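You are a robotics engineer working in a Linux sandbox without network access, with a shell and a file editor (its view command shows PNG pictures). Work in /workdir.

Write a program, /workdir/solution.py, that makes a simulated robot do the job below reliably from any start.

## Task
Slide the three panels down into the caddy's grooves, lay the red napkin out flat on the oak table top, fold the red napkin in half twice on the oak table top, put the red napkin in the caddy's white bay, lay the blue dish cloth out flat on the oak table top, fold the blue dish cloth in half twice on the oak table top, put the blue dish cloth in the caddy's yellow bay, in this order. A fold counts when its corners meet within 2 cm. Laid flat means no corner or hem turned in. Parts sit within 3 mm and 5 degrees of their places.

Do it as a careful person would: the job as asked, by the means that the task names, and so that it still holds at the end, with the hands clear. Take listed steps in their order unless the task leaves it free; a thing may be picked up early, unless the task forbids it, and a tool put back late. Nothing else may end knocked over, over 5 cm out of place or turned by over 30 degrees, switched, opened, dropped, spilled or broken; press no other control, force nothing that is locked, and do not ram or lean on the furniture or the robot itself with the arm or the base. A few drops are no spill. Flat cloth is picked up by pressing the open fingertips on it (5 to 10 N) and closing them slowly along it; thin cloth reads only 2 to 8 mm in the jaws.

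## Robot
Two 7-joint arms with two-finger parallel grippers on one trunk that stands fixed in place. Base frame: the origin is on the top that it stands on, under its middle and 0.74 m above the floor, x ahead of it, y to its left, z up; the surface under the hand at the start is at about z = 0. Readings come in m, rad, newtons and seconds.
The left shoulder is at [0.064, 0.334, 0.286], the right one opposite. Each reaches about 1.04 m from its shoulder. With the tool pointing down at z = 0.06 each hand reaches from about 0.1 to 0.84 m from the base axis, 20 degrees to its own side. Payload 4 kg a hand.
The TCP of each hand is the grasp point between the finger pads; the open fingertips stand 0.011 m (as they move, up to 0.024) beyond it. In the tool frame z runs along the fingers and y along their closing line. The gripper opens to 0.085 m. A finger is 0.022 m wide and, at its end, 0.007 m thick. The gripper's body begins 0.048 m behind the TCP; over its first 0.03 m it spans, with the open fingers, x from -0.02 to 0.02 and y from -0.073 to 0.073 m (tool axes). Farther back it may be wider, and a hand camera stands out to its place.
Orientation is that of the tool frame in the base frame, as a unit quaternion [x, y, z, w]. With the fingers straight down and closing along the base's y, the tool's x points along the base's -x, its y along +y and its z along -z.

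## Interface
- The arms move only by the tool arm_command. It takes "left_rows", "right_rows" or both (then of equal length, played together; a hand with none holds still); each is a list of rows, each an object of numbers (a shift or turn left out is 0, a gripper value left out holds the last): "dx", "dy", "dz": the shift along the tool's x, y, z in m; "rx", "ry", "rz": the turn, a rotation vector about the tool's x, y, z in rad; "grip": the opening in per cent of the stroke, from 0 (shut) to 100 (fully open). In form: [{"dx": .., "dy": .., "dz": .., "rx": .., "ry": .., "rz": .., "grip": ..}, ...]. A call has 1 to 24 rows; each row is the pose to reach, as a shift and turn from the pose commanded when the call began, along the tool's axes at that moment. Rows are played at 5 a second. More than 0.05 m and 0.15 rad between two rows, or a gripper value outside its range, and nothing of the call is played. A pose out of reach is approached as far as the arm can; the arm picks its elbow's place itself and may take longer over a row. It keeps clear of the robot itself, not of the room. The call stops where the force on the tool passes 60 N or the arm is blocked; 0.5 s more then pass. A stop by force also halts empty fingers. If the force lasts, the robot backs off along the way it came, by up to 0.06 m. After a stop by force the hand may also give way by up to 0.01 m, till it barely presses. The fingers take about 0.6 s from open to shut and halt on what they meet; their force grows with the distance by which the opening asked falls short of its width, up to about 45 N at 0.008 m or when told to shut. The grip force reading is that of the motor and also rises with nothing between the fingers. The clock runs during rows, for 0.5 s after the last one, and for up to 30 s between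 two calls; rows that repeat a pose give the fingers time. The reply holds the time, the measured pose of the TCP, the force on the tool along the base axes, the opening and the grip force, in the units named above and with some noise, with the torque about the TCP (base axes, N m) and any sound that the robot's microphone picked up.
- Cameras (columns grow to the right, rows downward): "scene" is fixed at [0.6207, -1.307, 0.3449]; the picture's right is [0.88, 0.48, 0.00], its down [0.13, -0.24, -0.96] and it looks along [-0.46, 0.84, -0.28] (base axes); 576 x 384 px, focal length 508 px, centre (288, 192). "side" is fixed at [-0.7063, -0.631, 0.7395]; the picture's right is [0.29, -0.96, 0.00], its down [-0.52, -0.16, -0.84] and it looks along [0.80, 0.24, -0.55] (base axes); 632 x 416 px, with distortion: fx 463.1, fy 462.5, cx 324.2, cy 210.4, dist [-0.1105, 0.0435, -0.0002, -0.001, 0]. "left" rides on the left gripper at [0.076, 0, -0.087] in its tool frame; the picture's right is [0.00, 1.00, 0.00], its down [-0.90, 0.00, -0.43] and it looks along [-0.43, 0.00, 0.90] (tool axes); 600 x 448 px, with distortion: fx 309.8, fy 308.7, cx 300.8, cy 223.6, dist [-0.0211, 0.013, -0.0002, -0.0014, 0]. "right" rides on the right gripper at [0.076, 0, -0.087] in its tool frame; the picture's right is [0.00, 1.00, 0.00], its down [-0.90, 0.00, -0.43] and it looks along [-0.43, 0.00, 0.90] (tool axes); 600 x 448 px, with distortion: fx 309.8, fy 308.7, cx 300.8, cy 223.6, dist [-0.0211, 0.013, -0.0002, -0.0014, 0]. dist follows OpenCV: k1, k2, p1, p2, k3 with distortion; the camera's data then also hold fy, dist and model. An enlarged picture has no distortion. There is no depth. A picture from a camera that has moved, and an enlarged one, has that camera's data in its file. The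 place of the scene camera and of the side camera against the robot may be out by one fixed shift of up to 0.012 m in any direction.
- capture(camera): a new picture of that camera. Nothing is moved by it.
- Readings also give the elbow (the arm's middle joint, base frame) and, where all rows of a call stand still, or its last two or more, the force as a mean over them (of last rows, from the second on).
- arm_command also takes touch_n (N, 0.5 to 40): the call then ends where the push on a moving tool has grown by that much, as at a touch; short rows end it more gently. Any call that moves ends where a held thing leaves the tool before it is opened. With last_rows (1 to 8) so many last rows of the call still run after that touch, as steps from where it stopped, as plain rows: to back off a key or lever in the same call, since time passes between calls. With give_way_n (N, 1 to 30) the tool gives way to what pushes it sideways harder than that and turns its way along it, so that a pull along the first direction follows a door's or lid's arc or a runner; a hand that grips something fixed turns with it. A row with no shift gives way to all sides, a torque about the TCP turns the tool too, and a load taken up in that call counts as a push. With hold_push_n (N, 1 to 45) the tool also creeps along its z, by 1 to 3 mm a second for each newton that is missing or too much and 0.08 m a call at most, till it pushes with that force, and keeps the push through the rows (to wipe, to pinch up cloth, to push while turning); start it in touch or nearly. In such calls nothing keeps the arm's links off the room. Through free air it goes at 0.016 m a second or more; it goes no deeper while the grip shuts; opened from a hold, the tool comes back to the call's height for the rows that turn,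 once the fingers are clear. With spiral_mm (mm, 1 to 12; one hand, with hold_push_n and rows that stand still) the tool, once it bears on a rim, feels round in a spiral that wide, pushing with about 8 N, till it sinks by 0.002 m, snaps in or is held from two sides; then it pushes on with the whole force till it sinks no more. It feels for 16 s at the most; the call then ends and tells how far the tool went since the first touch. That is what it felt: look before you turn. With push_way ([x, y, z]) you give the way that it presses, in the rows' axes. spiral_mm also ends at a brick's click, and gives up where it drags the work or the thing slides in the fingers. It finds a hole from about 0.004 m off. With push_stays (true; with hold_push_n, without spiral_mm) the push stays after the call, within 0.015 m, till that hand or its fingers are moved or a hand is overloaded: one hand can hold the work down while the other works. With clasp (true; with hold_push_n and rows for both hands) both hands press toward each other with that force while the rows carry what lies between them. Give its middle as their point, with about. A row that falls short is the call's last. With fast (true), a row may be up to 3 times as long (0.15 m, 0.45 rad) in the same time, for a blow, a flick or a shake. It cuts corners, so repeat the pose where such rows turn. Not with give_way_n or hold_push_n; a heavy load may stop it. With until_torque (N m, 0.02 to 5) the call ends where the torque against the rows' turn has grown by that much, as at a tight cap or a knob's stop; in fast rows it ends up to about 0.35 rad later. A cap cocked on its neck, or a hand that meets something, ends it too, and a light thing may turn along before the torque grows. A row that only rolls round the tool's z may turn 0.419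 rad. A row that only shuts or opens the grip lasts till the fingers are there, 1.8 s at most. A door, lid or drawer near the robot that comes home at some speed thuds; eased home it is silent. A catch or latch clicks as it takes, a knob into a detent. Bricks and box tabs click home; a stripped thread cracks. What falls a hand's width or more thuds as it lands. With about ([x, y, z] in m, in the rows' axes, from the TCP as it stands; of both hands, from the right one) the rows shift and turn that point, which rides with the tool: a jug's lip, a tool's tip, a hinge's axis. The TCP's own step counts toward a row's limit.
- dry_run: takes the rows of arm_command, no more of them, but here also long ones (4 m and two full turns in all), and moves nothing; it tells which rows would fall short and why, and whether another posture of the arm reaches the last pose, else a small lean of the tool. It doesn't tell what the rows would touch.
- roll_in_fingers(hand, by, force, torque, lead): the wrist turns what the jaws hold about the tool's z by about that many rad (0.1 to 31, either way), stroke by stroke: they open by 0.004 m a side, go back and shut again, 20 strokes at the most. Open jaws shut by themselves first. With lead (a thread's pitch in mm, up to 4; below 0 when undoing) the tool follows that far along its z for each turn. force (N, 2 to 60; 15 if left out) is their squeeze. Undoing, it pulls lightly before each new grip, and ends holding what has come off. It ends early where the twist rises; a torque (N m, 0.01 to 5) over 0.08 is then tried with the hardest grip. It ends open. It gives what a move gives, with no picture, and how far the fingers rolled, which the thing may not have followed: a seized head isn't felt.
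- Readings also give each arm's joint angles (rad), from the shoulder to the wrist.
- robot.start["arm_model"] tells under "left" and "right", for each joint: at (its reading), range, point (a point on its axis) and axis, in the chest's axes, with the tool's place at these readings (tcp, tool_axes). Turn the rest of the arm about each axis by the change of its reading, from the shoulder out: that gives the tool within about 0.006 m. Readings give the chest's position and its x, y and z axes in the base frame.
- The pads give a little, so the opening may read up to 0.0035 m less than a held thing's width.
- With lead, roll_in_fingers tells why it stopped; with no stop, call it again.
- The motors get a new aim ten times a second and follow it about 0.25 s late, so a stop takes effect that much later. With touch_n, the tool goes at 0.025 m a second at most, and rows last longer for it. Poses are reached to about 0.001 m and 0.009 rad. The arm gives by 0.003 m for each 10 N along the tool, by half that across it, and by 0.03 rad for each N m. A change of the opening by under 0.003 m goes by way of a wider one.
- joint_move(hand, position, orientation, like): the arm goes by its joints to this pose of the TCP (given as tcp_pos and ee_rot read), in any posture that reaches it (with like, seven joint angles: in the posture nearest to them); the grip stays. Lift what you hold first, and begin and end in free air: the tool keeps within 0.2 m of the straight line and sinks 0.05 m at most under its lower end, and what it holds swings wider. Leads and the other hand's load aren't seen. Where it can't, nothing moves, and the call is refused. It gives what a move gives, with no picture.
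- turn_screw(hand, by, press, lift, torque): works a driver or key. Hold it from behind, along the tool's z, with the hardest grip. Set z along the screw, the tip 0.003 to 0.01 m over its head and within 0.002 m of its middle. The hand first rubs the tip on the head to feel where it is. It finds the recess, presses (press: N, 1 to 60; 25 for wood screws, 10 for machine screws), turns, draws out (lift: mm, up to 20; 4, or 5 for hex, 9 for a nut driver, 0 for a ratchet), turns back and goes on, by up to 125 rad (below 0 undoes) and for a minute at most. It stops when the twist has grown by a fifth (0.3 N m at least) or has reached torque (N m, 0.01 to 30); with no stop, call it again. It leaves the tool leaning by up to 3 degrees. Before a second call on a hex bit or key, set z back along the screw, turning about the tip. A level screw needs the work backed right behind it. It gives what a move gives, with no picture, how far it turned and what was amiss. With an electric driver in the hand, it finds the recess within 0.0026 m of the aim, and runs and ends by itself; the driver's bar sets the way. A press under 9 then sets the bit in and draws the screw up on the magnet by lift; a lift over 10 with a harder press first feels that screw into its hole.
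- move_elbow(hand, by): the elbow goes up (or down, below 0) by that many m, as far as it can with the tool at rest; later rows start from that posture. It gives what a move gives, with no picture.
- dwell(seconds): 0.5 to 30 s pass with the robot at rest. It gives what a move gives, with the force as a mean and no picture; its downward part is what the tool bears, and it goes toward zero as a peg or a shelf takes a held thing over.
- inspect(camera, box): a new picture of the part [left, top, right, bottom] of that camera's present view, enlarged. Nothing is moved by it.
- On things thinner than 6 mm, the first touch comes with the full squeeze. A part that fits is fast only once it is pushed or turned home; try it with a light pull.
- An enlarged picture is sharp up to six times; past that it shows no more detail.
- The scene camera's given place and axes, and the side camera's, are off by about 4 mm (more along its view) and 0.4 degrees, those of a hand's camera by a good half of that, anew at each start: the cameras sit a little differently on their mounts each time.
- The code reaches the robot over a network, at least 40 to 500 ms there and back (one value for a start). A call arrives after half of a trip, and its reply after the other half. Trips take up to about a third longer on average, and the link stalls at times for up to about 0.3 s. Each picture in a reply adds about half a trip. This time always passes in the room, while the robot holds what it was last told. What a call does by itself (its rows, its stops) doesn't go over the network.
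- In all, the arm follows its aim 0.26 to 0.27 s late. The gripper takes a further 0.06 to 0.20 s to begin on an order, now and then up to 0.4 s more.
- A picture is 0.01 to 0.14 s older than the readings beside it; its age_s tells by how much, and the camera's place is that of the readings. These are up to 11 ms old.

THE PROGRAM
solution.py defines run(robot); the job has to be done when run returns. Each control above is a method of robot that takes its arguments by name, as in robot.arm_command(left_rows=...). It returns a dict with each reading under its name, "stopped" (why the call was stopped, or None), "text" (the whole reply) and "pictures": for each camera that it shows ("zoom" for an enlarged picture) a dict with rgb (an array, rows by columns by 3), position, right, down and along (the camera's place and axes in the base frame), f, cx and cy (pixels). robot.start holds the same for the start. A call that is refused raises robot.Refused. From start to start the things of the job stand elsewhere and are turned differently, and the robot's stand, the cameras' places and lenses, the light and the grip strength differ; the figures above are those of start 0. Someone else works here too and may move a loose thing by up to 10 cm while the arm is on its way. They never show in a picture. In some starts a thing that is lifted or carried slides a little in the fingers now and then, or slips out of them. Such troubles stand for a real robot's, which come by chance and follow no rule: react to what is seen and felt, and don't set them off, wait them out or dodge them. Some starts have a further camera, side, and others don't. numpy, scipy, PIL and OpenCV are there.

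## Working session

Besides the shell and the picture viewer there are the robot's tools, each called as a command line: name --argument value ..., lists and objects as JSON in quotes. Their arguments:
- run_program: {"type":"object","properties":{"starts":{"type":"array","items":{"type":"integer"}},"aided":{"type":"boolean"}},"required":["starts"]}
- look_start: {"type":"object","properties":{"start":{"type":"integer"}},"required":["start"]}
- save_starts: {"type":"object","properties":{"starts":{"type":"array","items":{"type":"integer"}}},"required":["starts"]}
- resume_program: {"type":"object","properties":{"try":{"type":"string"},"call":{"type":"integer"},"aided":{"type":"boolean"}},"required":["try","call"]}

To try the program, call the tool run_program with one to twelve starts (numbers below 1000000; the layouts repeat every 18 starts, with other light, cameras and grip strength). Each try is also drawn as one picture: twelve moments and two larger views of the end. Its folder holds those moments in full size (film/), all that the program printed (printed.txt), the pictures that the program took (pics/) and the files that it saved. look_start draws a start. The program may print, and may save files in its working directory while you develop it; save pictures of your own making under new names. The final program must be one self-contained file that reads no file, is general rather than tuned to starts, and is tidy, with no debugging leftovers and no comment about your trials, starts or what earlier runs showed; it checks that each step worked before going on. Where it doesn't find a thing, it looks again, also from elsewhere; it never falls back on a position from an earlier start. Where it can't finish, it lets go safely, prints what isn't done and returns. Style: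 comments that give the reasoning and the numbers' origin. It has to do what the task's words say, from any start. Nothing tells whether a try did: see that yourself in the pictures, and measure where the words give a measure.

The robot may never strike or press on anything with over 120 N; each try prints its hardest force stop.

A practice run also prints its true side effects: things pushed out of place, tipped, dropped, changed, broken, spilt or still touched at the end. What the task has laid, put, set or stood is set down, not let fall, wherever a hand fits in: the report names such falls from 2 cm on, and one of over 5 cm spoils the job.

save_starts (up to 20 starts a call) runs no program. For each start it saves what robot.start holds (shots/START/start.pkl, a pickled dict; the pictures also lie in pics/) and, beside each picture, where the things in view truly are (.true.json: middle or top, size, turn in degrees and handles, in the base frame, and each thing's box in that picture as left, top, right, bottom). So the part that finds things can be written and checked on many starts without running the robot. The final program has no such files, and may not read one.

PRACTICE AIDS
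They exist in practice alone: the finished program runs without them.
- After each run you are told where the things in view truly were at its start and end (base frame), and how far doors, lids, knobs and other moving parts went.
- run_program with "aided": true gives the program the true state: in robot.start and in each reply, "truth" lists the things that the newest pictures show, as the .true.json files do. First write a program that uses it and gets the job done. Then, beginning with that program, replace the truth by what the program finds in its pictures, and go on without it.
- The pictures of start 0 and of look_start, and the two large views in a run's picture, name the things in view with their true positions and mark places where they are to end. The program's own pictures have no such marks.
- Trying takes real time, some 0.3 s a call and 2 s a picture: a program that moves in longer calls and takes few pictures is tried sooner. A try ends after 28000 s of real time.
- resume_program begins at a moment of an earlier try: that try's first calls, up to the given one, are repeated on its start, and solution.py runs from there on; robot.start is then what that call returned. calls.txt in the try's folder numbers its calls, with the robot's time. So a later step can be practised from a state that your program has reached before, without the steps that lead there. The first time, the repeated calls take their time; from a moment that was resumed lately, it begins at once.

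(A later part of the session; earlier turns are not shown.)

```bash
cd /workdir && cat src/a_core.py
```

```text
import cv2
import numpy as np
from scipy.optimize import least_squares
from scipy.spatial.transform import Rotation

# ---------------------------------------------------------------------------------------------
# Geometry. Metres, radians and newtons, in the base frame.
# ---------------------------------------------------------------------------------------------

HANDS = ('left', 'right')
OTHER = {'left': 'right', 'right': 'left'}
SIDE = {'left': 1, 'right': -1}
BASE = {'left': np.array([0.06, 0.33]), 'right': np.array([0.06, -0.33])}    # the arms' first axes
SHOULDER_Z, UPPER_ARM, FOREARM, HAND = 0.286, 0.42, 0.314, 0.31              # from the arm model
CAMERA = np.array([0.076, 0.0, -0.087])      # the hand camera in the tool frame
TIP = 0.025                                  # TCP height at which half-shut fingertips touch the table
STROKE = 0.085
EMPTY = 0.0005                               # shut jaws read up to 0.3 mm, one layer of cloth 0.7 mm
WALL_X = 0.70                                # a wall stands behind the table's far edge
CRUISE = 0.17                                # TCP height that clears everything on the table
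UPRIGHT = np.zeros(2)


class Trouble(Exception):
    """A move did not go as planned; the step that asked for it lets go and looks again."""


class GiveUp(Exception):
    """A step has used up its attempts."""


def unit(v):
    v = np.asarray(v, float)
    return v / (np.linalg.norm(v) + 1e-12)


def norm(v):
    return float(np.linalg.norm(v))


def perp(v):
    return np.array([-v[1], v[0]])


def heading(v):
    return float(np.arctan2(v[1], v[0]))


def direction(angle):
    return np.array([np.cos(angle), np.sin(angle)])


def wrap(angle, period=2 * np.pi):
    return (angle + period / 2) % period - period / 2


def turned(v, angle):
    return np.cos(angle) * np.asarray(v) + np.sin(angle) * perp(v)


def at(xy, z):
    return np.array([xy[0], xy[1], z], float)


class Pose:
    """A hand's pose: TCP, yaw, lean and jaw opening (None holds the last one).

    At yaw 0 the jaws close along y and the camera is on the -x side. The lean is a level vector
    that points the way the wrist is tipped; its length is the angle from the vertical."""

    def __init__(self, p, yaw, lean=UPRIGHT, gap=None):
        self.p, self.yaw, self.lean, self.gap = np.array(p, float), yaw, np.array(lean, float), gap

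    @property
    def R(self):
        tip = Rotation.from_rotvec(at(perp(self.lean), 0)) * Rotation.from_rotvec([0, 0, self.yaw])
        return tip.as_matrix() @ np.diag([-1.0, 1.0, -1.0])

    def but(self, xy=None, z=None, shift=(0, 0), rise=0.0, **changes):
        p = at(self.p if xy is None else xy, self.p[2] if z is None else z) + at(shift, rise)
        return Pose(**{'p': p, 'yaw': self.yaw, 'lean': self.lean, 'gap': self.gap, **changes})

    def toward(self, other, f):
        return Pose(self.p + f * (other.p - self.p), self.yaw + f * (other.yaw - self.yaw),
                    self.lean + f * (other.lean - self.lean), other.gap)


def wrist(pose):
    return pose.p - HAND * pose.R[:, 2]


def yaw_range(hand, pose):
    """The last joint has one turn of travel, which ends where the camera faces the arm's base."""
    bearing = heading(wrist(pose)[:2] - BASE[hand])
    return bearing + 0.17, bearing + 2 * np.pi - 0.17


def reachable(hand, pose):
    """The elbow's range keeps the wrist 0.25 to 0.72 m from the shoulder; 1 cm is kept in hand."""
    low, high = yaw_range(hand, pose)
    far = max(wrist(pose)[0] + 0.06, (pose.p + pose.R @ CAMERA)[0] + 0.04)
    span = norm(wrist(pose) - at(BASE[hand], SHOULDER_Z))
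    return 0.26 < span < 0.71 and low <= pose.yaw <= high and far < WALL_X


def yaws_for(hand, xy, closing, lean=UPRIGHT, z=TIP):
    """The yaws at which the hand can stand at xy with its jaws closing along the given line."""
    yaws = heading(closing) + np.pi / 2 + np.pi * np.arange(-3, 4)
    return [yaw for yaw in yaws if reachable(hand, Pose(at(xy, z), yaw, lean))]


# Spheres (x, y, z, radius; tool frame) round fingers, knuckles, wrist and camera housing.
HAND_BALLS = np.array([
    [0, 0.03, -0.005, 0.02], [0, -0.03, -0.005, 0.02], [0, 0.047, -0.06, 0.027], [0, -0.047, -0.06, 0.027],
    [0, 0, -0.1, 0.045], [0, 0, -0.15, 0.047], [0, 0, -0.2, 0.047], [0, 0, -0.25, 0.047], [0, 0, -0.31, 0.06],
    [0.078, 0, -0.095, 0.04], [0.055, 0.028, -0.165, 0.027], [0.055, -0.028, -0.165, 0.027]])


def arm_balls(hand, pose):
    """Spheres along a whole arm, with the elbow up as the arm carries it."""
    shoulder, w = at(BASE[hand], SHOULDER_Z), wrist(pose)
    span, u = norm(w - shoulder), unit(w - shoulder)
    along = np.clip((UPPER_ARM ** 2 - FOREARM ** 2 + span ** 2) / (2 * span), -UPPER_ARM, UPPER_ARM)
    elbow = shoulder + along * u + np.sqrt(UPPER_ARM ** 2 - along ** 2) * unit([0, 0, 1] - u[2] * u)
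    t = np.linspace(0, 1, 7)[1:, None]
    centres = np.vstack([pose.p + HAND_BALLS[:, :3] @ pose.R.T, w + (elbow - w) * t, elbow + (shoulder - elbow) * t])
    return centres, np.r_[HAND_BALLS[:, 3], [0.048] * 12]


def clearance(poses):
    """The least distance between the two arms. The robot's own guard leaves out the hand cameras."""
    (a, ra), (b, rb) = (arm_balls(hand, poses[hand]) for hand in HANDS)
    return (np.linalg.norm(a[:, None] - b[None], axis=2) - ra[:, None] - rb[None]).min()


# ---------------------------------------------------------------------------------------------
# Moving the arms
# ---------------------------------------------------------------------------------------------

PARKED = {'left': Pose([0.38, 0.38, 0.3], 1.25 * np.pi, gap=STROKE),
          'right': Pose([0.40, -0.38, 0.3], 0.75 * np.pi, gap=STROKE)}


class Arms:
    """Turns waypoints in the base frame into arm_command rows and keeps the latest readings."""

    def __init__(self, robot):
        self.robot, self.reading = robot, robot.start

    def call(self, control, **arguments):
        try:
            reply = getattr(self.robot, control)(**arguments)
        except self.robot.Refused as refusal:
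            raise Trouble('%s refused: %s' % (control, refusal))
        if 'left_tcp_pos' in reply:
            self.reading = reply
        dev_call(self, control, reply)  #DEV
        return reply

    def width(self, hand):
        return self.reading[hand + '_gripper_width']

    def force(self, hand):
        return np.array(self.reading.get(hand + '_mean force', self.reading[hand + '_ft_force']), float)

    def frame(self, hand):
        return np.array(self.reading[hand + '_tcp_pos'], float), Rotation.from_quat(self.reading[hand + '_ee_rot']).as_matrix()

    def pose(self, hand):
        p, R = self.frame(hand)
        pose = Pose(p, 0.0, unit(-R[:2, 2]) * np.arccos(np.clip(-R[2, 2], -1, 1)))
        yaw = -Rotation.from_matrix(pose.R.T @ R).as_rotvec()[2]
        # The last joint's reading tells which of the yaws a full turn apart this one is.
        rough = heading(wrist(pose)[:2] - BASE[hand]) + np.pi - SIDE[hand] * self.reading[hand + '_joint angles'][6]
        return pose.but(yaw=rough + wrap(yaw - rough))

    def poses(self):
        return {hand: self.pose(hand) for hand in HANDS}

    @staticmethod
    def rows_between(start, ways, step):
        """Cuts waypoints (a pose or a list for each hand) into rows within the 0.05 m, 0.15 rad limit."""
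        ways = {hand: way if isinstance(way, list) else [way] for hand, way in ways.items()}
        rows, now = [], start
        for k in range(max(map(len, ways.values()))):
            goal = {hand: way[min(k, len(way) - 1)] for hand, way in ways.items()}
            count = max(max(norm(g.p - now[h].p) / step, np.hypot(g.yaw - now[h].yaw, norm(g.lean - now[h].lean)) / 0.13)
                        for h, g in goal.items())
            count = max(1, int(np.ceil(count)))
            rows += [{h: now[h].toward(g, i / count) for h, g in goal.items()} for i in range(1, count + 1)]
            now = goal
        return rows

    @staticmethod
    def keeps_apart(start, rows, room):
        """True if the arms stay that far apart, or at least come no nearer than they start."""
        room = min(room, clearance(start) - 0.003)
        return all(clearance({**start, **row}) >= room for row in rows)

    def move(self, ways, step=0.04, **options):
        """Plays the waypoints at `step` metres a row (5 rows a second). Returns True if a touch ended it."""
        rows = self.rows_between(self.poses(), ways, step)
        if not self.keeps_apart(self.poses(), rows, 0.005):
            raise Trouble('the arms would meet')
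        while rows:
            part = rows[:int(np.ceil(len(rows) / np.ceil(len(rows) / 24)))]
            holding = [hand for hand in HANDS if EMPTY < self.width(hand) < 0.03]
            commands = {hand + '_rows': [self.row(hand, row[hand]) for row in part] for hand in ways}
            stopped = self.call('arm_command', **commands, **options)['stopped']
            off = [max(norm(self.pose(hand).p - row[hand].p) for hand in ways) for row in part]
            if stopped and 'as much as was asked' in stopped:
                return True
            if stopped and 'left the tool' in stopped and all(self.width(hand) > EMPTY for hand in holding):
                rows = rows[int(np.argmin(off)) + 1:]    # a loop of cloth has only slid down to one layer
            elif stopped or (off[-1] > 0.015 and 'hold_push_n' not in options):
                raise Trouble(stopped or 'a hand fell short')
            else:
                rows = rows[len(part):]
        return False

    def row(self, hand, pose):
        p, R = self.frame(hand)
        values = np.r_[R.T @ (pose.p - p), Rotation.from_matrix(R.T @ pose.R).as_rotvec()]
        row = dict(zip(('dx', 'dy', 'dz', 'rx', 'ry', 'rz'), map(float, values)))
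        if pose.gap is not None:
            row['grip'] = float(np.clip(100 * pose.gap / STROKE, 0, 100))
        return row

    def travel(self, goals):
        """Takes the hands up, across and to their goals, in the first order that keeps the arms apart."""
        now = self.poses()
        up = {h: now[h].but(z=max(now[h].p[2], CRUISE)) for h in HANDS}
        over = {h: g.but(z=max(g.p[2], CRUISE)) for h, g in goals.items()}
        over = {**up, **over}
        aside = {h: PARKED[h].but(yaw=up[h].yaw, gap=None) for h in HANDS}
        swung = {h: PARKED[h].but(yaw=over[h].yaw, gap=None) for h in HANDS}
        plans = [[over]]
        for first in HANDS:
            second = OTHER[first]
            plans.append([{first: over[first], second: up[second]}, over])
            plans.append([{first: up[first], second: aside[second]}, {first: over[first], second: swung[second]}, over])
        plans += [[aside, swung, {first: over[first], OTHER[first]: swung[OTHER[first]]}, over] for first in HANDS]
        ends = [{**over, **goals}] if any(g.p[2] < CRUISE for g in goals.values()) else []
        lift = [up] if any(now[h].p[2] < CRUISE - 0.005 for h in HANDS) else []
        room = min(0.03, clearance({**over, **goals}) - 0.003)
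        options = []
        for plan in plans:
            ways = {h: [stage[h] for stage in lift + plan + ends] for h in HANDS}
            rows = self.rows_between(now, ways, 0.045)
            if self.keeps_apart(now, rows, room):
                options.append((len(rows), ways))
                if plan is plans[0]:
                    break
        if not options:
            raise Trouble('no way past the other arm')
        self.move(min(options, key=lambda option: option[0])[1], step=0.045)

    def picture(self, camera, box=None):
        if box is None:
            return self.call('capture', camera=camera)['pictures'][camera]
        return self.call('inspect', camera=camera, box=[int(v) for v in box])['pictures']['zoom']
```

```bash
cd /workdir && cat src/b_see.py
```

```text
# ---------------------------------------------------------------------------------------------
# Pictures
# ---------------------------------------------------------------------------------------------

def project(picture, points):
    """Base-frame points to pixels, with (0, 0) at the middle of the first pixel."""
    rays = np.asarray(points, float) - picture['position']
    depth = np.maximum(rays @ picture['along'], 1e-3)
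    x, y = rays @ picture['right'] / depth, rays @ picture['down'] / depth
    if picture.get('dist') is not None:
        k1, k2, p1, p2, k3 = picture['dist']
        r2 = np.minimum(x * x + y * y, 3.0)
        gain = 1 + r2 * (k1 + r2 * (k2 + r2 * k3))
        x, y = x * gain + 2 * p1 * x * y + p2 * (r2 + 2 * x * x), y * gain + p1 * (r2 + 2 * y * y) + 2 * p2 * x * y
    return np.stack([picture['cx'] + picture['f'] * x, picture['cy'] + picture.get('fy', picture['f']) * y], -1) - 0.5


def disc(radius):
    return cv2.getStructuringElement(cv2.MORPH_ELLIPSE, (2 * radius + 1, 2 * radius + 1))


def opened(mask, radius):
    return cv2.morphologyEx(mask.astype(np.uint8), cv2.MORPH_OPEN, disc(radius))


class TopView:
    """A picture redrawn as a true-to-scale map of a level plane: up is +x, left is +y."""

    def __init__(self, picture, centre, half, z=0.002, scale=0.001):
        self.centre, self.scale, self.size = np.array(centre[:2], float), scale, int(2 * half / scale)
        rows, columns = np.mgrid[:self.size, :self.size]
        xy = self.place(np.stack([columns, rows], -1))
        uv = project(picture, np.dstack([xy, np.full(rows.shape, z)])).astype(np.float32)
        height, width = picture['rgb'].shape[:2]
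        self.seen = (uv[..., 0] > 1) & (uv[..., 0] < width - 2) & (uv[..., 1] > 1) & (uv[..., 1] < height - 2)
        self.rgb = cv2.remap(picture['rgb'], uv[..., 0], uv[..., 1], cv2.INTER_LINEAR)

    def place(self, pixel):
        return self.centre - (np.asarray(pixel, float)[..., ::-1] - (self.size - 1) / 2) * self.scale

    def pixel(self, place):
        return ((self.centre - np.asarray(place)[..., :2]) / self.scale + (self.size - 1) / 2)[..., ::-1]

    def sample(self, image, place):
        uv = np.clip(np.round(self.pixel(place)).astype(int), 0, self.size - 1)
        return image[uv[..., 1], uv[..., 0]]


def tints(rgb, seen):
    """log(R/G), log(G/B) and brightness, each against the oak, which takes out light and colour cast."""
    smooth = cv2.GaussianBlur(rgb.astype(np.float32), (0, 0), 0.8) + 4
    rg, gb, light = np.log(smooth[..., 0] / smooth[..., 1]), np.log(smooth[..., 1] / smooth[..., 2]), smooth.mean(2)
    oak = seen & (gb > 0.36) & (gb < 1.0) & (rg > 0.12) & (rg < 0.75)
    usual = [np.median(v[oak]) for v in (rg, gb, light)] if oak.sum() > 200 else [0.43, 0.6, 110]
    return rg - usual[0], gb - usual[1], light / usual[2]


class Tip:
    """A point of a cloth's outline. Quality, 0 to 1, tells how much it looks like a true corner."""

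    def __init__(self, p, inward, quality):
        self.p, self.inward, self.quality = p, inward, quality


class Quad:
    """Four straight lines fitted to an outline, and how the outline departs from them."""

    def __init__(self, outline):
        box = cv2.boxPoints(cv2.minAreaRect((outline * 1000).astype(np.float32))).astype(float) / 1000
        box = box[np.argsort([heading(p - box.mean(0)) for p in box])]
        normals, offsets, self.bulge = [], [], 0.0
        for a, b in zip(box, np.roll(box, -1, 0)):
            u, length = unit(b - a), norm(b - a)
            along, depth = (outline - a) @ u, (outline - a) @ perp(u)
            side = (np.abs(along / length - 0.5) < 0.35) & (depth < 0.4 * min(norm(box[1] - box[0]), norm(box[2] - box[1])))
            if side.sum() < 10:
                raise ValueError('not four-sided')
            along, depth = along[side], depth[side]
            weight = np.ones(len(along))
            for _ in range(8):      # reweighting lets a turned-in corner drop out of the fit
                slope, level = np.polyfit(along, depth, 1, w=weight)
                error = depth - level - slope * along
                weight = 1 / (1 + (error / 0.003) ** 2)
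            self.bulge = max(self.bulge, np.abs(error[np.abs(along / length - 0.5) < 0.22]).max(initial=0))
            normals.append(perp(unit(u + slope * perp(u))))
            offsets.append(normals[-1] @ (a + level * perp(u)))
        self.corners = np.array([np.linalg.solve([normals[i - 1], normals[i]], [offsets[i - 1], offsets[i]]) for i in range(4)])
        self.inward = np.array([unit(normals[i - 1] + normals[i]) for i in range(4)])
        self.skew = max(abs(normals[i - 1] @ normals[i]) for i in range(4))
        # How far the cloth stops short of each corner, measured along the diagonal.
        self.missing = np.array([((outline - c) @ d).min() for c, d in zip(self.corners, self.inward)])
        self.edges = np.roll(self.corners, -1, 0) - self.corners
        self.sides = np.linalg.norm(self.edges, axis=1)
        self.centre = self.corners.mean(0)

    def axis(self, way):
        """The quad's axis nearest to `way`, with its extent along and across that axis."""
        axes = [(self.edges[i] - self.edges[i + 2]) / 2 for i in range(2)]
        along, across = sorted(axes, key=lambda a: -abs(unit(a) @ way))
        return unit(along) * np.sign(along @ way), norm(along), norm(across)


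class Cloth:
    """The red or the blue cloth, with its white stripes, as it lies in a top view. Area 0: not seen."""

    def __init__(self, view, colour):
        self.view, self.area = view, 0.0
        rg, gb, light = tints(view.rgb, view.seen)
        dyed = ((rg - gb > 0.45) & (rg > 0.15)) if colour == 'red' else ((gb < -0.65) & (rg < -0.4))
        dyed = opened(dyed & view.seen, 1)
        # White counts only within a stripe's width (18 mm) of the dye.
        near = cv2.dilate(opened(dyed, 2), disc(round(0.018 / view.scale))) > 0
        white = near & view.seen & (gb < -0.22) & (light > 0.45)
        both = cv2.morphologyEx((dyed | white).astype(np.uint8), cv2.MORPH_CLOSE, disc(1))
        both = cv2.morphologyEx(both, cv2.MORPH_OPEN, np.ones((2, 2), np.uint8), anchor=(0, 0)) | dyed
        contours = cv2.findContours(both, cv2.RETR_EXTERNAL, cv2.CHAIN_APPROX_NONE)[0]
        contour = max(contours, key=cv2.contourArea, default=None)
        if contour is None or cv2.contourArea(contour) * view.scale ** 2 < 0.002:
            return
        self.mask = cv2.drawContours(np.zeros_like(both), [contour], -1, 1, -1)
        self.white = white & (dyed == 0) & (self.mask > 0)
        self.area = self.mask.sum() * view.scale ** 2
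        self.depth = cv2.distanceTransform(self.mask, cv2.DIST_L2, 5) * view.scale
        self.cut_off = bool((np.pad(cv2.dilate(self.mask, disc(2)), 1, 'edge') > 0)[~np.pad(view.seen, 1)].any())
        self.points = view.place(np.argwhere(self.mask[::4, ::4])[:, ::-1] * 4)
        self.centre = self.points.mean(0)
        ring = view.place(np.vstack([contour[:, 0], contour[:1, 0]]))
        run = np.r_[0, np.cumsum(np.linalg.norm(np.diff(ring, axis=0), axis=1))]
        self.outline = np.stack([np.interp(np.arange(0, run[-1], 0.001), run, ring[:, k]) for k in range(2)], 1)
        if self.bends(8).sum() < 0:
            self.outline = self.outline[::-1]      # counter-clockwise, a point each millimetre

    def bends(self, reach):
        """The outline's turning angle at each point, between chords of `reach` millimetres."""
        a, b = self.outline - np.roll(self.outline, reach, 0), np.roll(self.outline, -reach, 0) - self.outline
        return np.arctan2(a[:, 0] * b[:, 1] - a[:, 1] * b[:, 0], (a * b).sum(1))

    def creases(self):
        """0 to 1 for each pixel: the shading that a flap's edge, a pleat or a bunch leaves on the dye."""
        shade = np.log(cv2.GaussianBlur(self.view.rgb.max(2).astype(np.float32), (0, 0), 1.5) + 8)
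        slope = np.hypot(cv2.Sobel(shade, cv2.CV_32F, 1, 0), cv2.Sobel(shade, cv2.CV_32F, 0, 1)) / 8
        plain = (self.depth > 0.005) & (cv2.dilate(self.white.astype(np.uint8), disc(5)) == 0)
        return np.clip((slope - 0.006) / 0.01, 0, 1) * plain

    def tips(self):
        """The outline's points. A true corner is a smooth right angle with the stripes along one side."""
        middle, wide = self.bends(22), self.bends(45)
        creases = self.view.sample(self.creases(), self.points)
        stripes = cv2.GaussianBlur(self.white.astype(np.float32), (0, 0), 3)
        slope = cv2.Sobel(stripes, cv2.CV_32F, 0, 1) + 1j * cv2.Sobel(stripes, cv2.CV_32F, 1, 0)
        slope = self.view.sample(slope * (self.depth > 0.008), self.points)
        count, taken, tips = len(wide), [], []
        for i in np.argsort(-(middle + wide)):
            if middle[i] + wide[i] < 1.2 or any(abs(wrap(i - j, count)) < 45 for j in taken):
                continue
            p = self.outline[i]
            inward = unit(unit(self.outline[(i + 40) % count] - p) + unit(self.outline[i - 40] - p))
            distance = np.linalg.norm(self.points - p, axis=1)
            close = slope[distance < 0.11]
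            # Fourth powers make both sides of a right angle alike: 1 if the stripes run along one of them.
            aligned = -np.real((close ** 4).sum() * np.exp(-4j * heading(inward))) / ((np.abs(close) ** 4).sum() + 1e-6)
            quality = np.exp(-((wide[i] - 1.5) / 0.6) ** 2 - creases[distance < 0.07].mean() / 0.15)
            taken.append(i)
            tips.append(Tip(p, inward, quality * (0.7 + 0.3 * aligned)))
        return tips

    def quad(self):
        """The fitted quad, or None if the cloth is nothing like a rectangle."""
        try:
            quad = Quad(self.outline)
        except (ValueError, np.linalg.LinAlgError):
            return None
        return quad if quad.skew < 0.35 and quad.bulge < 0.03 else None
```

```bash
cd /workdir && cat src/d_cloth.py
```

```text
# ---------------------------------------------------------------------------------------------
# Cloth
# ---------------------------------------------------------------------------------------------

WORK = np.array([0.40, 0.0])     # the middle of the free oak that both hands reach
CLOTH = 0.275                    # a cloth's side
X, Y = np.array([1.0, 0.0]), np.array([0.0, 1.0])


def fingertips(xy, height, yaw, lean=UPRIGHT, gap=None):
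    """The pose that puts the half-shut fingertips over xy, that high above the table."""
    pose = Pose(at(xy, height), yaw, lean, gap)
    return pose.but(p=pose.p - TIP * pose.R[:, 2])


def look_down(arms, hand, xy, height, yaw):
    """A picture from straight above xy. The upper part of the frame looks that way at 0.2 rad of lean."""
    pose = Pose(at(xy, height), yaw, 0.2 * direction(yaw), STROKE)
    pose = pose.but(p=pose.p - pose.R @ CAMERA)
    arms.travel({hand: pose, OTHER[hand]: PARKED[OTHER[hand]]})
    arms.move({hand: pose})      # one row at rest, so that picture and readings agree
    return arms.picture(hand, [122, 0, 478, 266])


class ClothJob:
    """Lays one cloth flat, folds it twice and puts it away."""

    def __init__(self, arms, colour):
        self.arms, self.colour = arms, colour
        self.let_go_at = []
        self.dice = np.random.default_rng(0)

    def look(self, xy=WORK, name=''):
        far = abs(xy[1]) > 0.5
        hand = 'left' if xy[1] > 0.15 else 'right'
        picture = look_down(self.arms, hand, xy, 0.5 if far else 0.6, np.pi / 2 if far else np.pi)
        cloth = Cloth(TopView(picture, xy, 0.27), self.colour)
        cloth.name = keep(picture, name); draw(cloth)  #DEV
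        return cloth

    def touch_down(self, poses):
        """From free air down to the table, gently for the last centimetre."""
        self.arms.move({h: [p.but(rise=0.025), p.but(rise=0.011)] for h, p in poses.items()})
        self.arms.move({h: p.but(rise=-0.012) for h, p in poses.items()}, step=0.004, touch_n=3)

    def pinch(self, poses, press=7):
        """Presses the open fingertips on the cloth and shuts them slowly. Returns the hands that hold."""
        self.touch_down(poses)
        rows = {h + '_rows': [{'grip': 100 * p.gap / STROKE * f} for f in (1, 1, 0.8, 0.6, 0.4, 0.2, 0)]
                for h, p in poses.items()}
        self.arms.call('arm_command', **rows, hold_push_n=press)
        state(self.arms, 'pinched')  #DEV
        return [h for h in poses if self.arms.width(h) > EMPTY]

    def reach_and_pinch(self, poses, press=7):
        goals = {h: p.but(z=CRUISE) for h, p in poses.items()}
        if len(goals) == 1:
            other = OTHER[next(iter(goals))]
            goals[other] = PARKED[other].but(shift=(0, 0.1 * SIDE[other]) if other == 'left' else (0, -0.1))
        self.arms.travel(goals)
        return self.pinch(poses, press)

    def let_go(self, hands, gap=0.05):
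        now = {h: self.arms.pose(h) for h in hands}
        self.arms.move({h: [p.but(gap=gap * f) for f in (0.33, 0.67, 1, 1)] + [p.but(z=max(p.p[2], CRUISE), gap=gap)]
                        for h, p in now.items()})

    def drag_out(self, cloth):
        """Lifts the cloth by its best corner and trails it across the work place, which shakes out the heap."""
        hand = 'left' if cloth.centre[1] > WORK[1] else 'right'
        options = []
        for tip in cloth.tips():
            spot = tip.p + 0.021 * tip.inward
            score = tip.quality + 8 * cloth.view.sample(cloth.depth, tip.p + 0.06 * tip.inward) + 0.1 * self.dice.random()
            options += [(score - 0.01 * abs(yaw - np.pi), spot, yaw, tip) for yaw in yaws_for(hand, spot, tip.inward)]
        if not options:
            raise Trouble('no corner within reach')
        _, spot, yaw, tip = max(options, key=lambda option: option[0])
        draw(cloth, [(spot, tip.inward, 0.05)])  #DEV
        if not self.reach_and_pinch({hand: fingertips(spot, 0, yaw, gap=0.05)}):
            raise Trouble('the pinch missed')
        side = SIDE[hand]
        easy = np.clip(yaw, 0.4 * np.pi, 1.6 * np.pi)
        way = [Pose(at(spot, 0.1), yaw)]
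        if cloth.centre[1] < -0.45:      # the whole diagonal, 0.39 m, must hang clear of the caddy
            way += [Pose([0.36, min(spot[1] + 0.08, -0.66), 0.33], easy), Pose([0.33, -0.64, 0.5], easy),
                    Pose([0.37, -0.22, 0.5], easy)]
        else:
            way += [Pose(at(WORK + side * 0.22 * Y, 0.45), easy)]
        self.arms.move({hand: way})
        self.arms.move({hand: [Pose(at(WORK + side * 0.2 * Y, 0.4), easy), Pose(at(WORK - side * 0.18 * Y, 0.032), easy)]}, step=0.035)
        self.let_go_at = [self.arms.pose(hand).p[:2]]
        self.let_go([hand])

    def corner_pairs(self, cloth, noise):
        """Pairs of tips, best first: a hem's length apart, with all the cloth to one side of them."""
        tips, pairs = cloth.tips(), []
        for tip in tips:
            # What the fingers just held is often still bunched; what hung free has opened.
            held = any(norm(tip.p - p) < 0.06 for p in self.let_go_at)
            tip.score = 0.5 * tip.quality - 0.15 * held + noise * self.dice.random()
        for i, a in enumerate(tips):
            for b in tips[:i]:
                length = norm(a.p - b.p) / CLOTH
                aside = (cloth.points - a.p) @ perp(unit(a.p - b.p))
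                astride = min((aside > 0.01).mean(), (aside < -0.01).mean())
                if 0.5 < length < 1.3:
                    pairs.append((min(length, 0.95) - 4 * max(0, length - 1.04) - 2.5 * astride + a.score + b.score, a, b))
        return [pair[1:] for pair in sorted(pairs, key=lambda pair: -pair[0])]

    @staticmethod
    def lifting_rows(grips, way):
        """Up from two pinches to where the cloth hangs free, turning the line between the hands to y."""
        middle, half = (grips['left'].p + grips['right'].p)[:2] / 2, (grips['left'].p - grips['right'].p)[:2] / 2
        turn = wrap(np.pi / 2 - heading(half))
        start, count = WORK - way * 0.18 * X, int(max(9, abs(turn) / 0.1 + 4))
        ways = {}
        for hand, grip in grips.items():
            ranges = np.array([yaw_range(hand, Pose(at(WORK + (x, 0.12 * SIDE[hand]), 0), 0)) for x in (-0.18, 0.18)])
            yaw = np.clip(grip.yaw + turn, ranges[:, 0].max(), ranges[:, 1].min())
            ways[hand] = []
            for i in range(1, count + 1):
                done = max(0, (i - 3) / (count - 3))
                xy = middle + (start - middle) * i / count + SIDE[hand] * 0.96 * turned(half, turn * done)
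                ways[hand].append(Pose(at(xy, TIP + 0.32 * min(1, i / 8)), grip.yaw + (yaw - grip.yaw) * done))
        twist = sum(abs(ways[hand][-1].yaw - grips[hand].yaw - turn) for hand in HANDS)
        return ways, abs(turn), twist

    def plan_lift(self, cloth, a, b):
        """The cheapest way to take two tips in two hands, or None."""
        plans = []
        body = np.sign((cloth.centre - a.p) @ perp(a.p - b.p))
        for tips, way in (((a, b), body), ((b, a), -body)):
            spots = [tip.p + 0.021 * tip.inward for tip in tips]
            for left in yaws_for('left', spots[0], tips[0].inward):
                for right in yaws_for('right', spots[1], tips[1].inward):
                    grips = {'left': fingertips(spots[0], 0, left, gap=0.05), 'right': fingertips(spots[1], 0, right, gap=0.05)}
                    ways, turn, twist = self.lifting_rows(grips, way)
                    if turn > 2.1:
                        continue
                    stages = [grips, {h: grips[h].but(z=CRUISE) for h in HANDS}] + [{h: ways[h][i] for h in HANDS} for i in (3, 6, -1)]
                    room = min(map(clearance, stages))
                    if room > 0.015:
                        plans.append((0.5 * turn + 2 * twist + 20 * max(0, 0.05 - room), grips, ways, way))
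        return min(plans, key=lambda plan: plan[0], default=None)

    def spread(self, cloth, noise=0.0):
        """Lifts the cloth by two corners, draws the hem taut and lays it down trailing. False if no pair will do."""
        plan = next(filter(None, (self.plan_lift(cloth, a, b) for a, b in self.corner_pairs(cloth, noise)[:4])), None)
        if plan is None:
            return False
        _, grips, ways, way = plan
        draw(cloth, [(g.p[:2], perp(direction(g.yaw)), 0.05) for g in grips.values()])  #DEV
        if len(self.reach_and_pinch(grips)) < 2:
            raise Trouble('a pinch missed')
        self.arms.move(ways, step=0.048)
        self.arms.move({h: ways[h][-1].but(xy=(ways[h][-1].p[0], WORK[1] + SIDE[h] * 0.19)) for h in HANDS}, step=0.004, touch_n=2)
        state(self.arms, 'taut')  #DEV
        now = self.arms.poses()
        half = (now['left'].p[1] - now['right'].p[1]) / 2 - 0.003
        path = ((-0.18, 0.31), (0.11, 0.035), (0.13, 0.03))      # 45 degrees down, so the cloth rolls out without slack
        self.arms.move({h: [now[h].but(xy=WORK + (way * x, SIDE[h] * half), z=z) for x, z in path] for h in HANDS}, step=0.03)
        self.let_go_at = [self.arms.pose(h).p[:2] for h in HANDS]
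        self.let_go(HANDS)
        return True

    def plan_fold(self, quad, way, target):
        """Both hands on the fold line, and their path. Returns (clearance, grips, lift, lay-down) or None."""
        u, length, breadth = quad.axis(way)
        half = breadth / 2 - 0.022
        plans = []
        for flip in (1, -1):
            grips, lifts, lays = {}, {}, {}
            for hand in HANDS:
                out, level = flip * SIDE[hand] * perp(u), flip * SIDE[hand] * perp(way)
                splay = 0.13 if half < 0.08 else 0.0       # close together, the wrists must lean apart
                spot = quad.centre + half * out
                yaws = [y for y in yaws_for(hand, spot, u, splay * out) if direction(y) @ out < 0]      # cameras outward
                if not yaws:
                    break
                yaw = yaws[0] + wrap(heading(way) - heading(u))
                grips[hand] = fingertips(spot, 0, yaws[0], splay * out, 0.05)
                start, top = target - 0.13 * way + half * level, length / 2 + 0.025
                lifts[hand] = [fingertips(spot, top, yaws[0], splay * out), fingertips(start, top, yaw, splay * level)]
                lays[hand] = [fingertips(start + x * way, z, yaw, splay * level + lean * way)
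                              for x, z, lean in ((0.01, top - 0.03, 0), (0.14, 0.019, 0.5), (0.17, 0.013, 0.5))]
            else:
                stages = [grips] + [{h: (lifts[h] + lays[h])[i] for h in HANDS} for i in range(5)]
                if all(reachable(h, stage[h]) for stage in stages for h in HANDS):
                    plans.append((min(map(clearance, stages)), grips, lifts, lays))
        return max((plan for plan in plans if plan[0] > 0.012), key=lambda plan: plan[0], default=None)

    def fold(self, cloth, way, target):
        """Lifts the cloth by its fold line, so that the halves hang even, and lays it down trailing."""
        plan = self.plan_fold(cloth.quad(), way, target)
        if plan is None:
            raise Trouble('the fold line is out of reach')
        room, grips, lifts, lays = plan
        draw(cloth, [(g.p[:2], perp(direction(g.yaw)), 0.05) for g in grips.values()], 'room %.3f' % room)  #DEV
        if len(self.reach_and_pinch(grips, 8)) < 2:
            raise Trouble('a pinch missed')
        self.arms.move(lifts, step=0.03)
        peek(self.arms, (self.arms.pose('left').p + self.arms.pose('right').p) / 2 - [0, 0, 0.09], 0.16, 'zhang')  #DEV
        self.arms.move(lays, step=0.02)
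        # Opened a little, the rear finger tips the pinched ridge forward on its way out.
        self.arms.move({h: [lays[h][-1].but(gap=0.013), lays[h][-1].but(gap=0.021), lays[h][-1].but(shift=0.035 * way, rise=0.03),
                            lays[h][-1].but(shift=0.035 * way, z=CRUISE, lean=lifts[h][-1].lean)] for h in HANDS}, step=0.02)
```

```bash
cd /workdir && cat dev/exp7.py && cat dev/hooks.py && cat dev/build.py && cat dev/grid.py && cat dev/lib.py
```

```text
def press_open(job, h, out, w, extra):
    a = job.arms; q = a.pose(h)
    a.move({h: q.but(z=0.012)}, step=0.004, touch_n=2)
    q = a.pose(h)
    way = [q] + [q.but(shift=out * w / 2 * i / 5, gap=w * i / 5) for i in range(1, 6)] + [q.but(shift=out * (w / 2 + extra), gap=w)]
    a.move({h: way}, step=0.01, hold_push_n=4)
    a.move({h: a.pose(h).but(z=CRUISE)})

def transfer(job, cl, how, u1, u2):
    a = job.arms; q = cl.quad(); u2, l2, l1 = q.axis(u2); u1 = q.axis(u1)[0]; c = q.centre; h = 'right'
    dg = unit(u1 + u2)
    spot, closing, w, way, hang = {'T1': (c + (l2 / 2 - 0.02) * u2, u2, 0.05, u2, 0.12), 'T2': (c + (l2 / 2 - 0.032) * u2, u2, 0.045, u2, 0.11),
        'T3': (c + (l2 / 2 - 0.016) * u2, u1, 0.045, u2, 0.135), 'T4': (c + l2 / 2 * u2 + l1 / 2 * u1 - 0.025 * dg, dg, 0.05, dg, 0.17), 'T5': (c, u2, 0.05, None, 0.07), 'T6': (c, dg, 0.05, None, 0.09)}[how]
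    y = min(yaws_for(h, spot, closing), key=lambda y: abs(y - np.pi)); draw(cl, [(spot, closing, w)], how)
    job.reach_and_pinch({h: fingertips(spot, 0, y, gap=w)}, 9)
    F = lambda xy, z, lean=UPRIGHT: fingertips(xy, z, y, lean)
    end = WORK + (spot - c)
    if way is None:
        a.move({h: [F(spot, 0.16), F(end + 0.1 * Y, 0.16), F(end, 0.16)]}, step=0.03); peek(a, a.pose(h).p - [0, 0, 0.07], 0.13, 'z' + how)
        a.move({h: F(end, 0.012)}, step=0.015); press_open(job, h, 0 * X, w, 0)
    else:
        s = end - hang * way
        a.move({h: [F(spot, hang + 0.08), F(s + 0.1 * Y, hang + 0.08), F(s, hang + 0.08)]}, step=0.03); peek(a, a.pose(h).p - [0, 0, 0.09], 0.13, 'z' + how)
        lean = 0.4 * way if how != 'T3' else UPRIGHT
        L = F(end, 0.016, lean)
        a.move({h: [F(s, hang + 0.005), F(end - 0.015 * way, 0.02, lean), L]}, step=0.02)
        if how == 'T3': press_open(job, h, 0 * X, w, 0)
        else: a.move({h: [L.but(gap=0.015), L.but(gap=0.028), L.but(gap=0.028), L.but(shift=0.012 * way, rise=0.04), L.but(z=CRUISE, lean=UPRIGHT)]}, step=0.02)

def safely(job, f, *args):
    try: return f(*args)
    except Trouble as t:
        say('TROUBLE', t)
        a = job.arms; held = [h for h in HANDS if a.width(h) < 0.02]
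        if held:
            a.move({h: a.pose(h).but(z=min(a.pose(h).p[2], 0.05)) for h in held}); job.let_go(held)


class Job(ClothJob):
    kind = 'D'; rel = 'plain'
    def grip(s, tip, other, cloth):
        e = unit(other.p - tip.p); d = tip.inward
        if s.kind == 'D': return tip.p + 0.021 * d, d, 0.05
        if s.kind == 'P': return tip.p + 0.033 * d, d, 0.045
        if s.kind == 'B': return tip.p + 0.036 * d, perp(d), 0.045
        e = max((turned(d, np.pi / 4), turned(d, -np.pi / 4)), key=lambda v: v @ e); n = unit(1.414 * d - e)
        return tip.p + 0.030 * e + 0.012 * n, e, 0.048
    def plan_lift(self, cloth, a, b):
        plans = []
        body = np.sign((cloth.centre - a.p) @ perp(a.p - b.p))
        for tips, way in (((a, b), body), ((b, a), -body)):
            G = [self.grip(tips[0], tips[1], cloth), self.grip(tips[1], tips[0], cloth)]
            for left in yaws_for('left', *G[0][:2]):
                for right in yaws_for('right', *G[1][:2]):
                    grips = {'left': fingertips(G[0][0], 0, left, gap=G[0][2]), 'right': fingertips(G[1][0], 0, right, gap=G[1][2])}
                    ways, turn, twist = self.lifting_rows(grips, way)
                    if turn > 2.1: continue
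                    stages = [grips, {h: grips[h].but(z=CRUISE) for h in HANDS}] + [{h: ways[h][i] for h in HANDS} for i in (3, 6, -1)]
                    room = min(map(clearance, stages))
                    if room > 0.015: plans.append((0.5 * turn + 2 * twist + 20 * max(0, 0.05 - room), grips, ways, way))
        return min(plans, key=lambda plan: plan[0], default=None)
    def spread(self, cloth, noise=0.0):
        plan = next(filter(None, (self.plan_lift(cloth, a, b) for a, b in self.corner_pairs(cloth, noise)[:4])), None)
        if plan is None: return False
        _, grips, ways, way = plan; a = self.arms
        draw(cloth, [(g.p[:2], perp(direction(g.yaw)), g.gap) for g in grips.values()], self.kind + self.rel)
        if len(self.reach_and_pinch(grips)) < 2: raise Trouble('a pinch missed')
        a.move(ways, step=0.048)
        a.move({h: ways[h][-1].but(xy=(ways[h][-1].p[0], WORK[1] + SIDE[h] * 0.19)) for h in HANDS}, step=0.004, touch_n=2)
        state(a, 'taut'); now = a.poses(); half = (now['left'].p[1] - now['right'].p[1]) / 2 - 0.003
        F = lambda h, x, y, z, gap=None, lean=UPRIGHT: fingertips(WORK + (way * x, SIDE[h] * (half + y)), z, now[h].yaw, lean, gap)
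        both = lambda f, **kw: a.move({h: f(h) for h in HANDS}, **kw)
        both(lambda h: [F(h, -0.18, 0, 0.285), F(h, 0.085, 0, 0.025), F(h, 0.115, 0, 0.022)], step=0.03)
        peek(a, a.pose('right').p - [0, 0, 0.025], 0.05, 'y' + self.kind)
        out = np.array([0, 1.0]) if self.kind == 'S' else np.array([0.707, 0.707]); w = grips['left'].gap
        if self.rel == 'plain':
            both(lambda h: F(h, 0.13, 0, 0.005), step=0.02)
        if self.rel == 'lean':
            L = -0.65 * way * X
            both(lambda h: [F(h, 0.125, 0, 0.022, None, L), F(h, 0.12, 0, 0.017, None, L), F(h, 0.12, 0, 0.017, 0.012, L), F(h, 0.12, 0, 0.02, 0.025, L), F(h, 0.12, 0, 0.02, 0.025, L), F(h, 0.12, 0, 0.1, 0.025, L)], step=0.02)
        if self.rel == 'saw':
            both(lambda h: F(h, 0.115, 0, 0.005), step=0.01); A, B = 'left', 'right'; o = 0.0125 * out
            a.move({A: [F(A, 0.115 - o[0], -o[1], 0.005, 0.025)] * 3 + [F(A, 0.115 - o[0], -o[1], 0.005)] * 5, B: [F(B, 0.115, 0, 0.005)] * 3 + [F(B, 0.115 + 0.002 * i, 0.009 * i, 0.005) for i in range(1, 6)]})
            a.move({A: [F(A, 0.115 - o[0], -o[1], 0.03), F(A, 0.11, -0.05, 0.03, 0.01), F(A, 0.11, -0.05, 0.011)], B: F(B, 0.125 - o[0], 0.045 - o[1], 0.005, 0.025)})
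            a.move({A: F(A, 0.11, -0.05, -0.012)}, step=0.004, touch_n=2); q = a.pose(A)
            a.move({A: [q, q.but(shift=(way * 0.015, 0.06))]}, step=0.01, hold_push_n=4)
        if self.rel in ('poa', 'pull'):
            back = 0.008 if self.kind != 'B' else 0.0
            both(lambda h: F(h, 0.115 - back * out[0], -back * out[1], 0.008), step=0.007)
            both(lambda h: F(h, 0.115 - 1.3 * back * out[0], -1.3 * back * out[1], -0.012), step=0.004, touch_n=2); q = a.poses()
            S = lambda h, v, gap: q[h].but(shift=(way * v[0], SIDE[h] * v[1]), gap=gap)
            sg = {'poa': 1, 'pull': -1}[self.rel] * (self.kind != 'B'); end = (w / 2 + 1.3 * back) * out * (self.kind != 'B') + [0.02, 0.008 if self.kind != 'B' else 0.02]
            both(lambda h: [q[h]] + [S(h, sg * out * w / 2 * i / 5, w * i / 5) for i in range(1, 6)] + [S(h, end, w)], step=0.01, hold_push_n=4)
        state(a, 'released')
        self.let_go_at = [a.pose(h).p[:2] for h in HANDS]; self.way = way
        if self.rel == 'plain': self.let_go(HANDS)
        else: both(lambda h: a.pose(h).but(z=CRUISE))
        return True

def run(robot):
    a = Arms(robot); k = start_id(robot); colour = 'red' if k % 2 == 0 else 'blue'; job = Job(a, colour)
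    if colour == 'blue': WORK[1] = -0.04
    for i in range(4):
        cl = job.look(np.array([0.37, 0.25] if colour == 'red' else [0.35, -0.8]), 'first')
        safely(job, job.drag_out, cl)
        if job.let_go_at: break
    V = [('D', 'saw'), ('S', 'saw'), ('S', 'poa'), ('P', 'poa'), ('B', 'poa'), ('S', 'pull'), ('D', 'lean'), ('D', 'pull')]; n = k * 3; done = 0
    cl = job.look(WORK, 'it')
    for i in range(11):
        q = cl.quad(); good = cl.area > 0.058
        if done >= 5 and q is not None and q.sides.min() > 0.25: break
        job.kind, job.rel = V[n % 8] if good else ('D', 'plain')
        r = safely(job, job.spread, cl, 0.0 if good else 0.03 * i)
        if r is False: safely(job, job.drag_out, cl)
        cl = job.look(WORK, 'g_' + job.kind + job.rel if good and r else 'it')
        if good: n += 1; done += 1
        if good and r:
            for h in HANDS:
                d = np.array([job.way, SIDE[h]]); p = cl.outline[np.argmax(cl.outline @ d)] - 0.012 * d
                peek(a, at(p, 0.003), 0.05, 'zt' + h[0], 'right'); peek(a, at(p, 0.003), 0.045, 'zs' + h[0])
            q = cl.quad()
            say('RESULT', job.kind + job.rel, None if q is None else ['%.0f' % (1000 * q.missing[np.argmin(q.inward @ [job.way, SIDE[h]])]) for h in HANDS], 'area %.0f' % (cl.area * 1e4))
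    if cl.quad() is None: return
    safely(job, job.fold, cl, -Y, WORK); cl = job.look(WORK, 'fold1')
    safely(job, job.fold, cl, X, WORK); cl = job.look(WORK, 'fold2')
    TV = ['T1', 'T4', 'T2', 'T3']
    for j in range(3):
        if cl.quad() is None or cl.area < 0.014 or cl.area > 0.024: break
        how = TV[(k // 2 + j * (1 + 2 * (k % 2))) % 4]
        safely(job, transfer, job, cl, how, -Y, X); cl = job.look(WORK, 'f' + how)

import time, pickle, traceback
LOG = open('log.txt', 'w'); DEV = dict(n=0, k=0, t0=time.time(), truth=None, clock=0)
def f3(v): return np.round(np.asarray(v, float), 3).tolist()
def say(*a): print('#%d t=%.0f' % (DEV['n'], DEV['clock']), *a, file=LOG, flush=True)
def dev_call(arms, control, r):
    DEV['n'] += 1; DEV['clock'] = arms.reading['clock']
    if r.get('truth'): DEV['truth'] = r['truth']
    extra = [l for l in r['text'].splitlines() if not l.startswith(('clock', 'left_', 'right_', 'chest', 'left joints', 'right joints', 'taken', 'truth')) and 'as much as was asked' not in l and 'of its own' not in l]
    if extra: say([e[:200] for e in extra])
def state(arms, txt=''):
    say(txt, 'real=%.0f' % (time.time() - DEV['t0']), ' | '.join('%s %s w%.4f F%s' % (h[0], f3(arms.pose(h).p), arms.width(h), np.round(arms.force(h), 1).tolist()) for h in HANDS))
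def keep(pic, name, raw=True):
    DEV['k'] += 1
    if raw:
        q = dict(pic); q['rgb'] = cv2.imencode('.png', pic['rgb'])[1]; q['truth'] = DEV['truth']
        pickle.dump(q, open('p%03d_%s.pkl' % (DEV['k'], name), 'wb'))
    return 'x%03d_%s.jpg' % (DEV['k'], name)
def show(pic, name, raw=False):
    cv2.imwrite(keep(pic, name, raw), pic['rgb'][:, :, ::-1])
def draw(cl, marks=(), txt=''):
    im = cl.view.rgb.copy(); px = lambda p: tuple(np.round(cl.view.pixel(p)).astype(int).tolist())
    if cl.area:
        for t in cl.tips(): cv2.putText(im, '%.1f' % t.quality, px(t.p - 0.012 * t.inward), 0, 0.4, (0, 255, 0), 1)
        q = cl.quad()
        if q is not None:
            for c, m in zip(q.corners, q.missing):
                cv2.circle(im, px(c), 2, (255, 255, 0), -1); cv2.putText(im, '%.0f' % (1000 * m), px(c + 0.03 * unit(cl.centre - c)), 0, 0.5, (255, 255, 0), 1)
            txt = ' '.join('%.0f' % (1000 * s) for s in q.sides) + ' b%.0f ' % (1000 * q.bulge) + txt
        for p, d, w in marks:
            for sgn in (1, -1):
                f = p + sgn * d * w / 2
                cv2.line(im, px(f - 0.011 * perp(d)), px(f + 0.011 * perp(d)), (0, 255, 255), 2)
    cv2.putText(im, 'A%.0f %s' % (cl.area * 1e4, txt), (5, im.shape[0] - 10), 0, 0.7, (255, 255, 255), 2)
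    cv2.imwrite(cl.name, im[:, :, ::-1])
def start_id(robot):
    T = [(0.3864, -0.5839), (0.3881, -0.4924), (0.4156, -0.6272), (0.4261, -0.46), (0.4894, -0.5042), (0.4327, -0.4873), (0.4948, -0.5669), (0.4672, -0.5176), (0.4114, -0.6301), (0.4568, -0.5859), (0.4342, -0.589), (0.4111, -0.4734), (0.4644, -0.5921), (0.4607, -0.6277), (0.4963, -0.5318), (0.4828, -0.577), (0.3738, -0.4907), (0.4478, -0.5532)]
    return int(np.argmin(np.linalg.norm(np.array(T) - robot.start['right_tcp_pos'][:2], axis=1)))
def peek(arms, P3, half, name, cam='scene'):
    pic = arms.robot.start['pictures'].get(cam)
    if cam in HANDS:
        p, R = arms.frame(cam)
        pic = dict(position=p + R @ CAMERA, right=R @ [0, 1, 0], down=R @ [-0.903, 0, -0.43], along=R @ [-0.43, 0, 0.903], f=309.8, cx=300.8, cy=223.6, rgb=np.zeros((448, 600)))
    u, v = project(pic, P3); r = pic['f'] * half / norm(np.asarray(P3) - pic['position']); H, Wd = pic['rgb'].shape[:2]
    box = [np.clip(u - r, 0, Wd - 20), np.clip(v - 0.75 * r, 0, H - 20), np.clip(u + r, 20, Wd), np.clip(v + 0.75 * r, 20, H)]
    z = arms.picture(cam, box)
    if cam in HANDS: z = dict(rgb=z['rgb'][::-1, ::-1])
    show(z, name)
"""build.py [exp.py | final | dev] : writes solution.py"""
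import sys, glob, re
mode = sys.argv[1] if len(sys.argv) > 1 else 'dev'
src = '\n\n'.join(open(f).read().rstrip('\n') + '\n' for f in sorted(glob.glob('/workdir/src/*.py')))
if mode == 'final':
    src = ''.join(l for l in src.splitlines(True) if '#DEV' not in l)
else:
    src += open('/workdir/dev/hooks.py').read()
    if mode != 'dev': src += open(mode).read()
    src += '''
_run = run
def run(robot):
    try: _run(robot)
    except Exception: say(traceback.format_exc()); print('EXC', traceback.format_exc().splitlines()[-1])
    say('END real=%.0f' % (time.time() - DEV['t0']))
'''
out = sys.argv[2] if len(sys.argv) > 2 else '/workdir/solution.py'
open(out, 'w').write(src); compile(src, 'solution', 'exec')
print(len(src.splitlines()), 'lines')
"""grid.py out size run glob starts... : one row per start"""
import sys,glob,cv2,numpy as np,os
out,sz,run,pat=sys.argv[1],int(sys.argv[2]),sys.argv[3],sys.argv[4]
rows=[]
for s in sys.argv[5:]:
    fs=sorted(f for p in pat.split(',') for f in glob.glob(f'/workdir/runs/{run}_start{s}/{p}'))
    r=[]
    for f in fs:
        im=cv2.imread(f); im=cv2.resize(im,(int(sz*im.shape[1]/im.shape[0]),sz),interpolation=cv2.INTER_AREA)
        cv2.putText(im,s+':'+os.path.basename(f)[1:-4],(2,12),0,0.42,(0,255,255),1); r.append(im)
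    if r: rows.append(np.hstack(r))
w=max(r.shape[1] for r in rows)
cv2.imwrite(out,np.vstack([np.pad(r,((0,0),(0,w-r.shape[1]),(0,0))) for r in rows]),[cv2.IMWRITE_JPEG_QUALITY,90])
import glob, pickle, os, sys
src = '\n\n'.join(open(f).read() for f in sorted(glob.glob('/workdir/src/*.py')))
exec(compile(src, 'src', 'exec'))
_cwd = os.getcwd(); os.chdir('/tmp'); exec(open('/workdir/dev/hooks.py').read()); os.chdir(_cwd)
def load(f):
    p = pickle.load(open(f, 'rb'))
    if p['rgb'].ndim < 3: p['rgb'] = cv2.imdecode(p['rgb'], 1)
    return p
def tile(ims, cols, out='/workdir/dev/v/a.jpg', size=None):
    if size: ims = [cv2.resize(i, (size, int(size * i.shape[0] / i.shape[1])), interpolation=cv2.INTER_AREA) for i in ims]
    h, w = max(i.shape[0] for i in ims), max(i.shape[1] for i in ims)
    ims = [np.pad(i, ((0, h - i.shape[0]), (0, w - i.shape[1]), (0, 0))) for i in ims]
    while len(ims) % cols: ims.append(np.zeros_like(ims[0]))
    cv2.imwrite(out, np.vstack([np.hstack(ims[i:i + cols]) for i in range(0, len(ims), cols)]), [cv2.IMWRITE_JPEG_QUALITY, 90])
```

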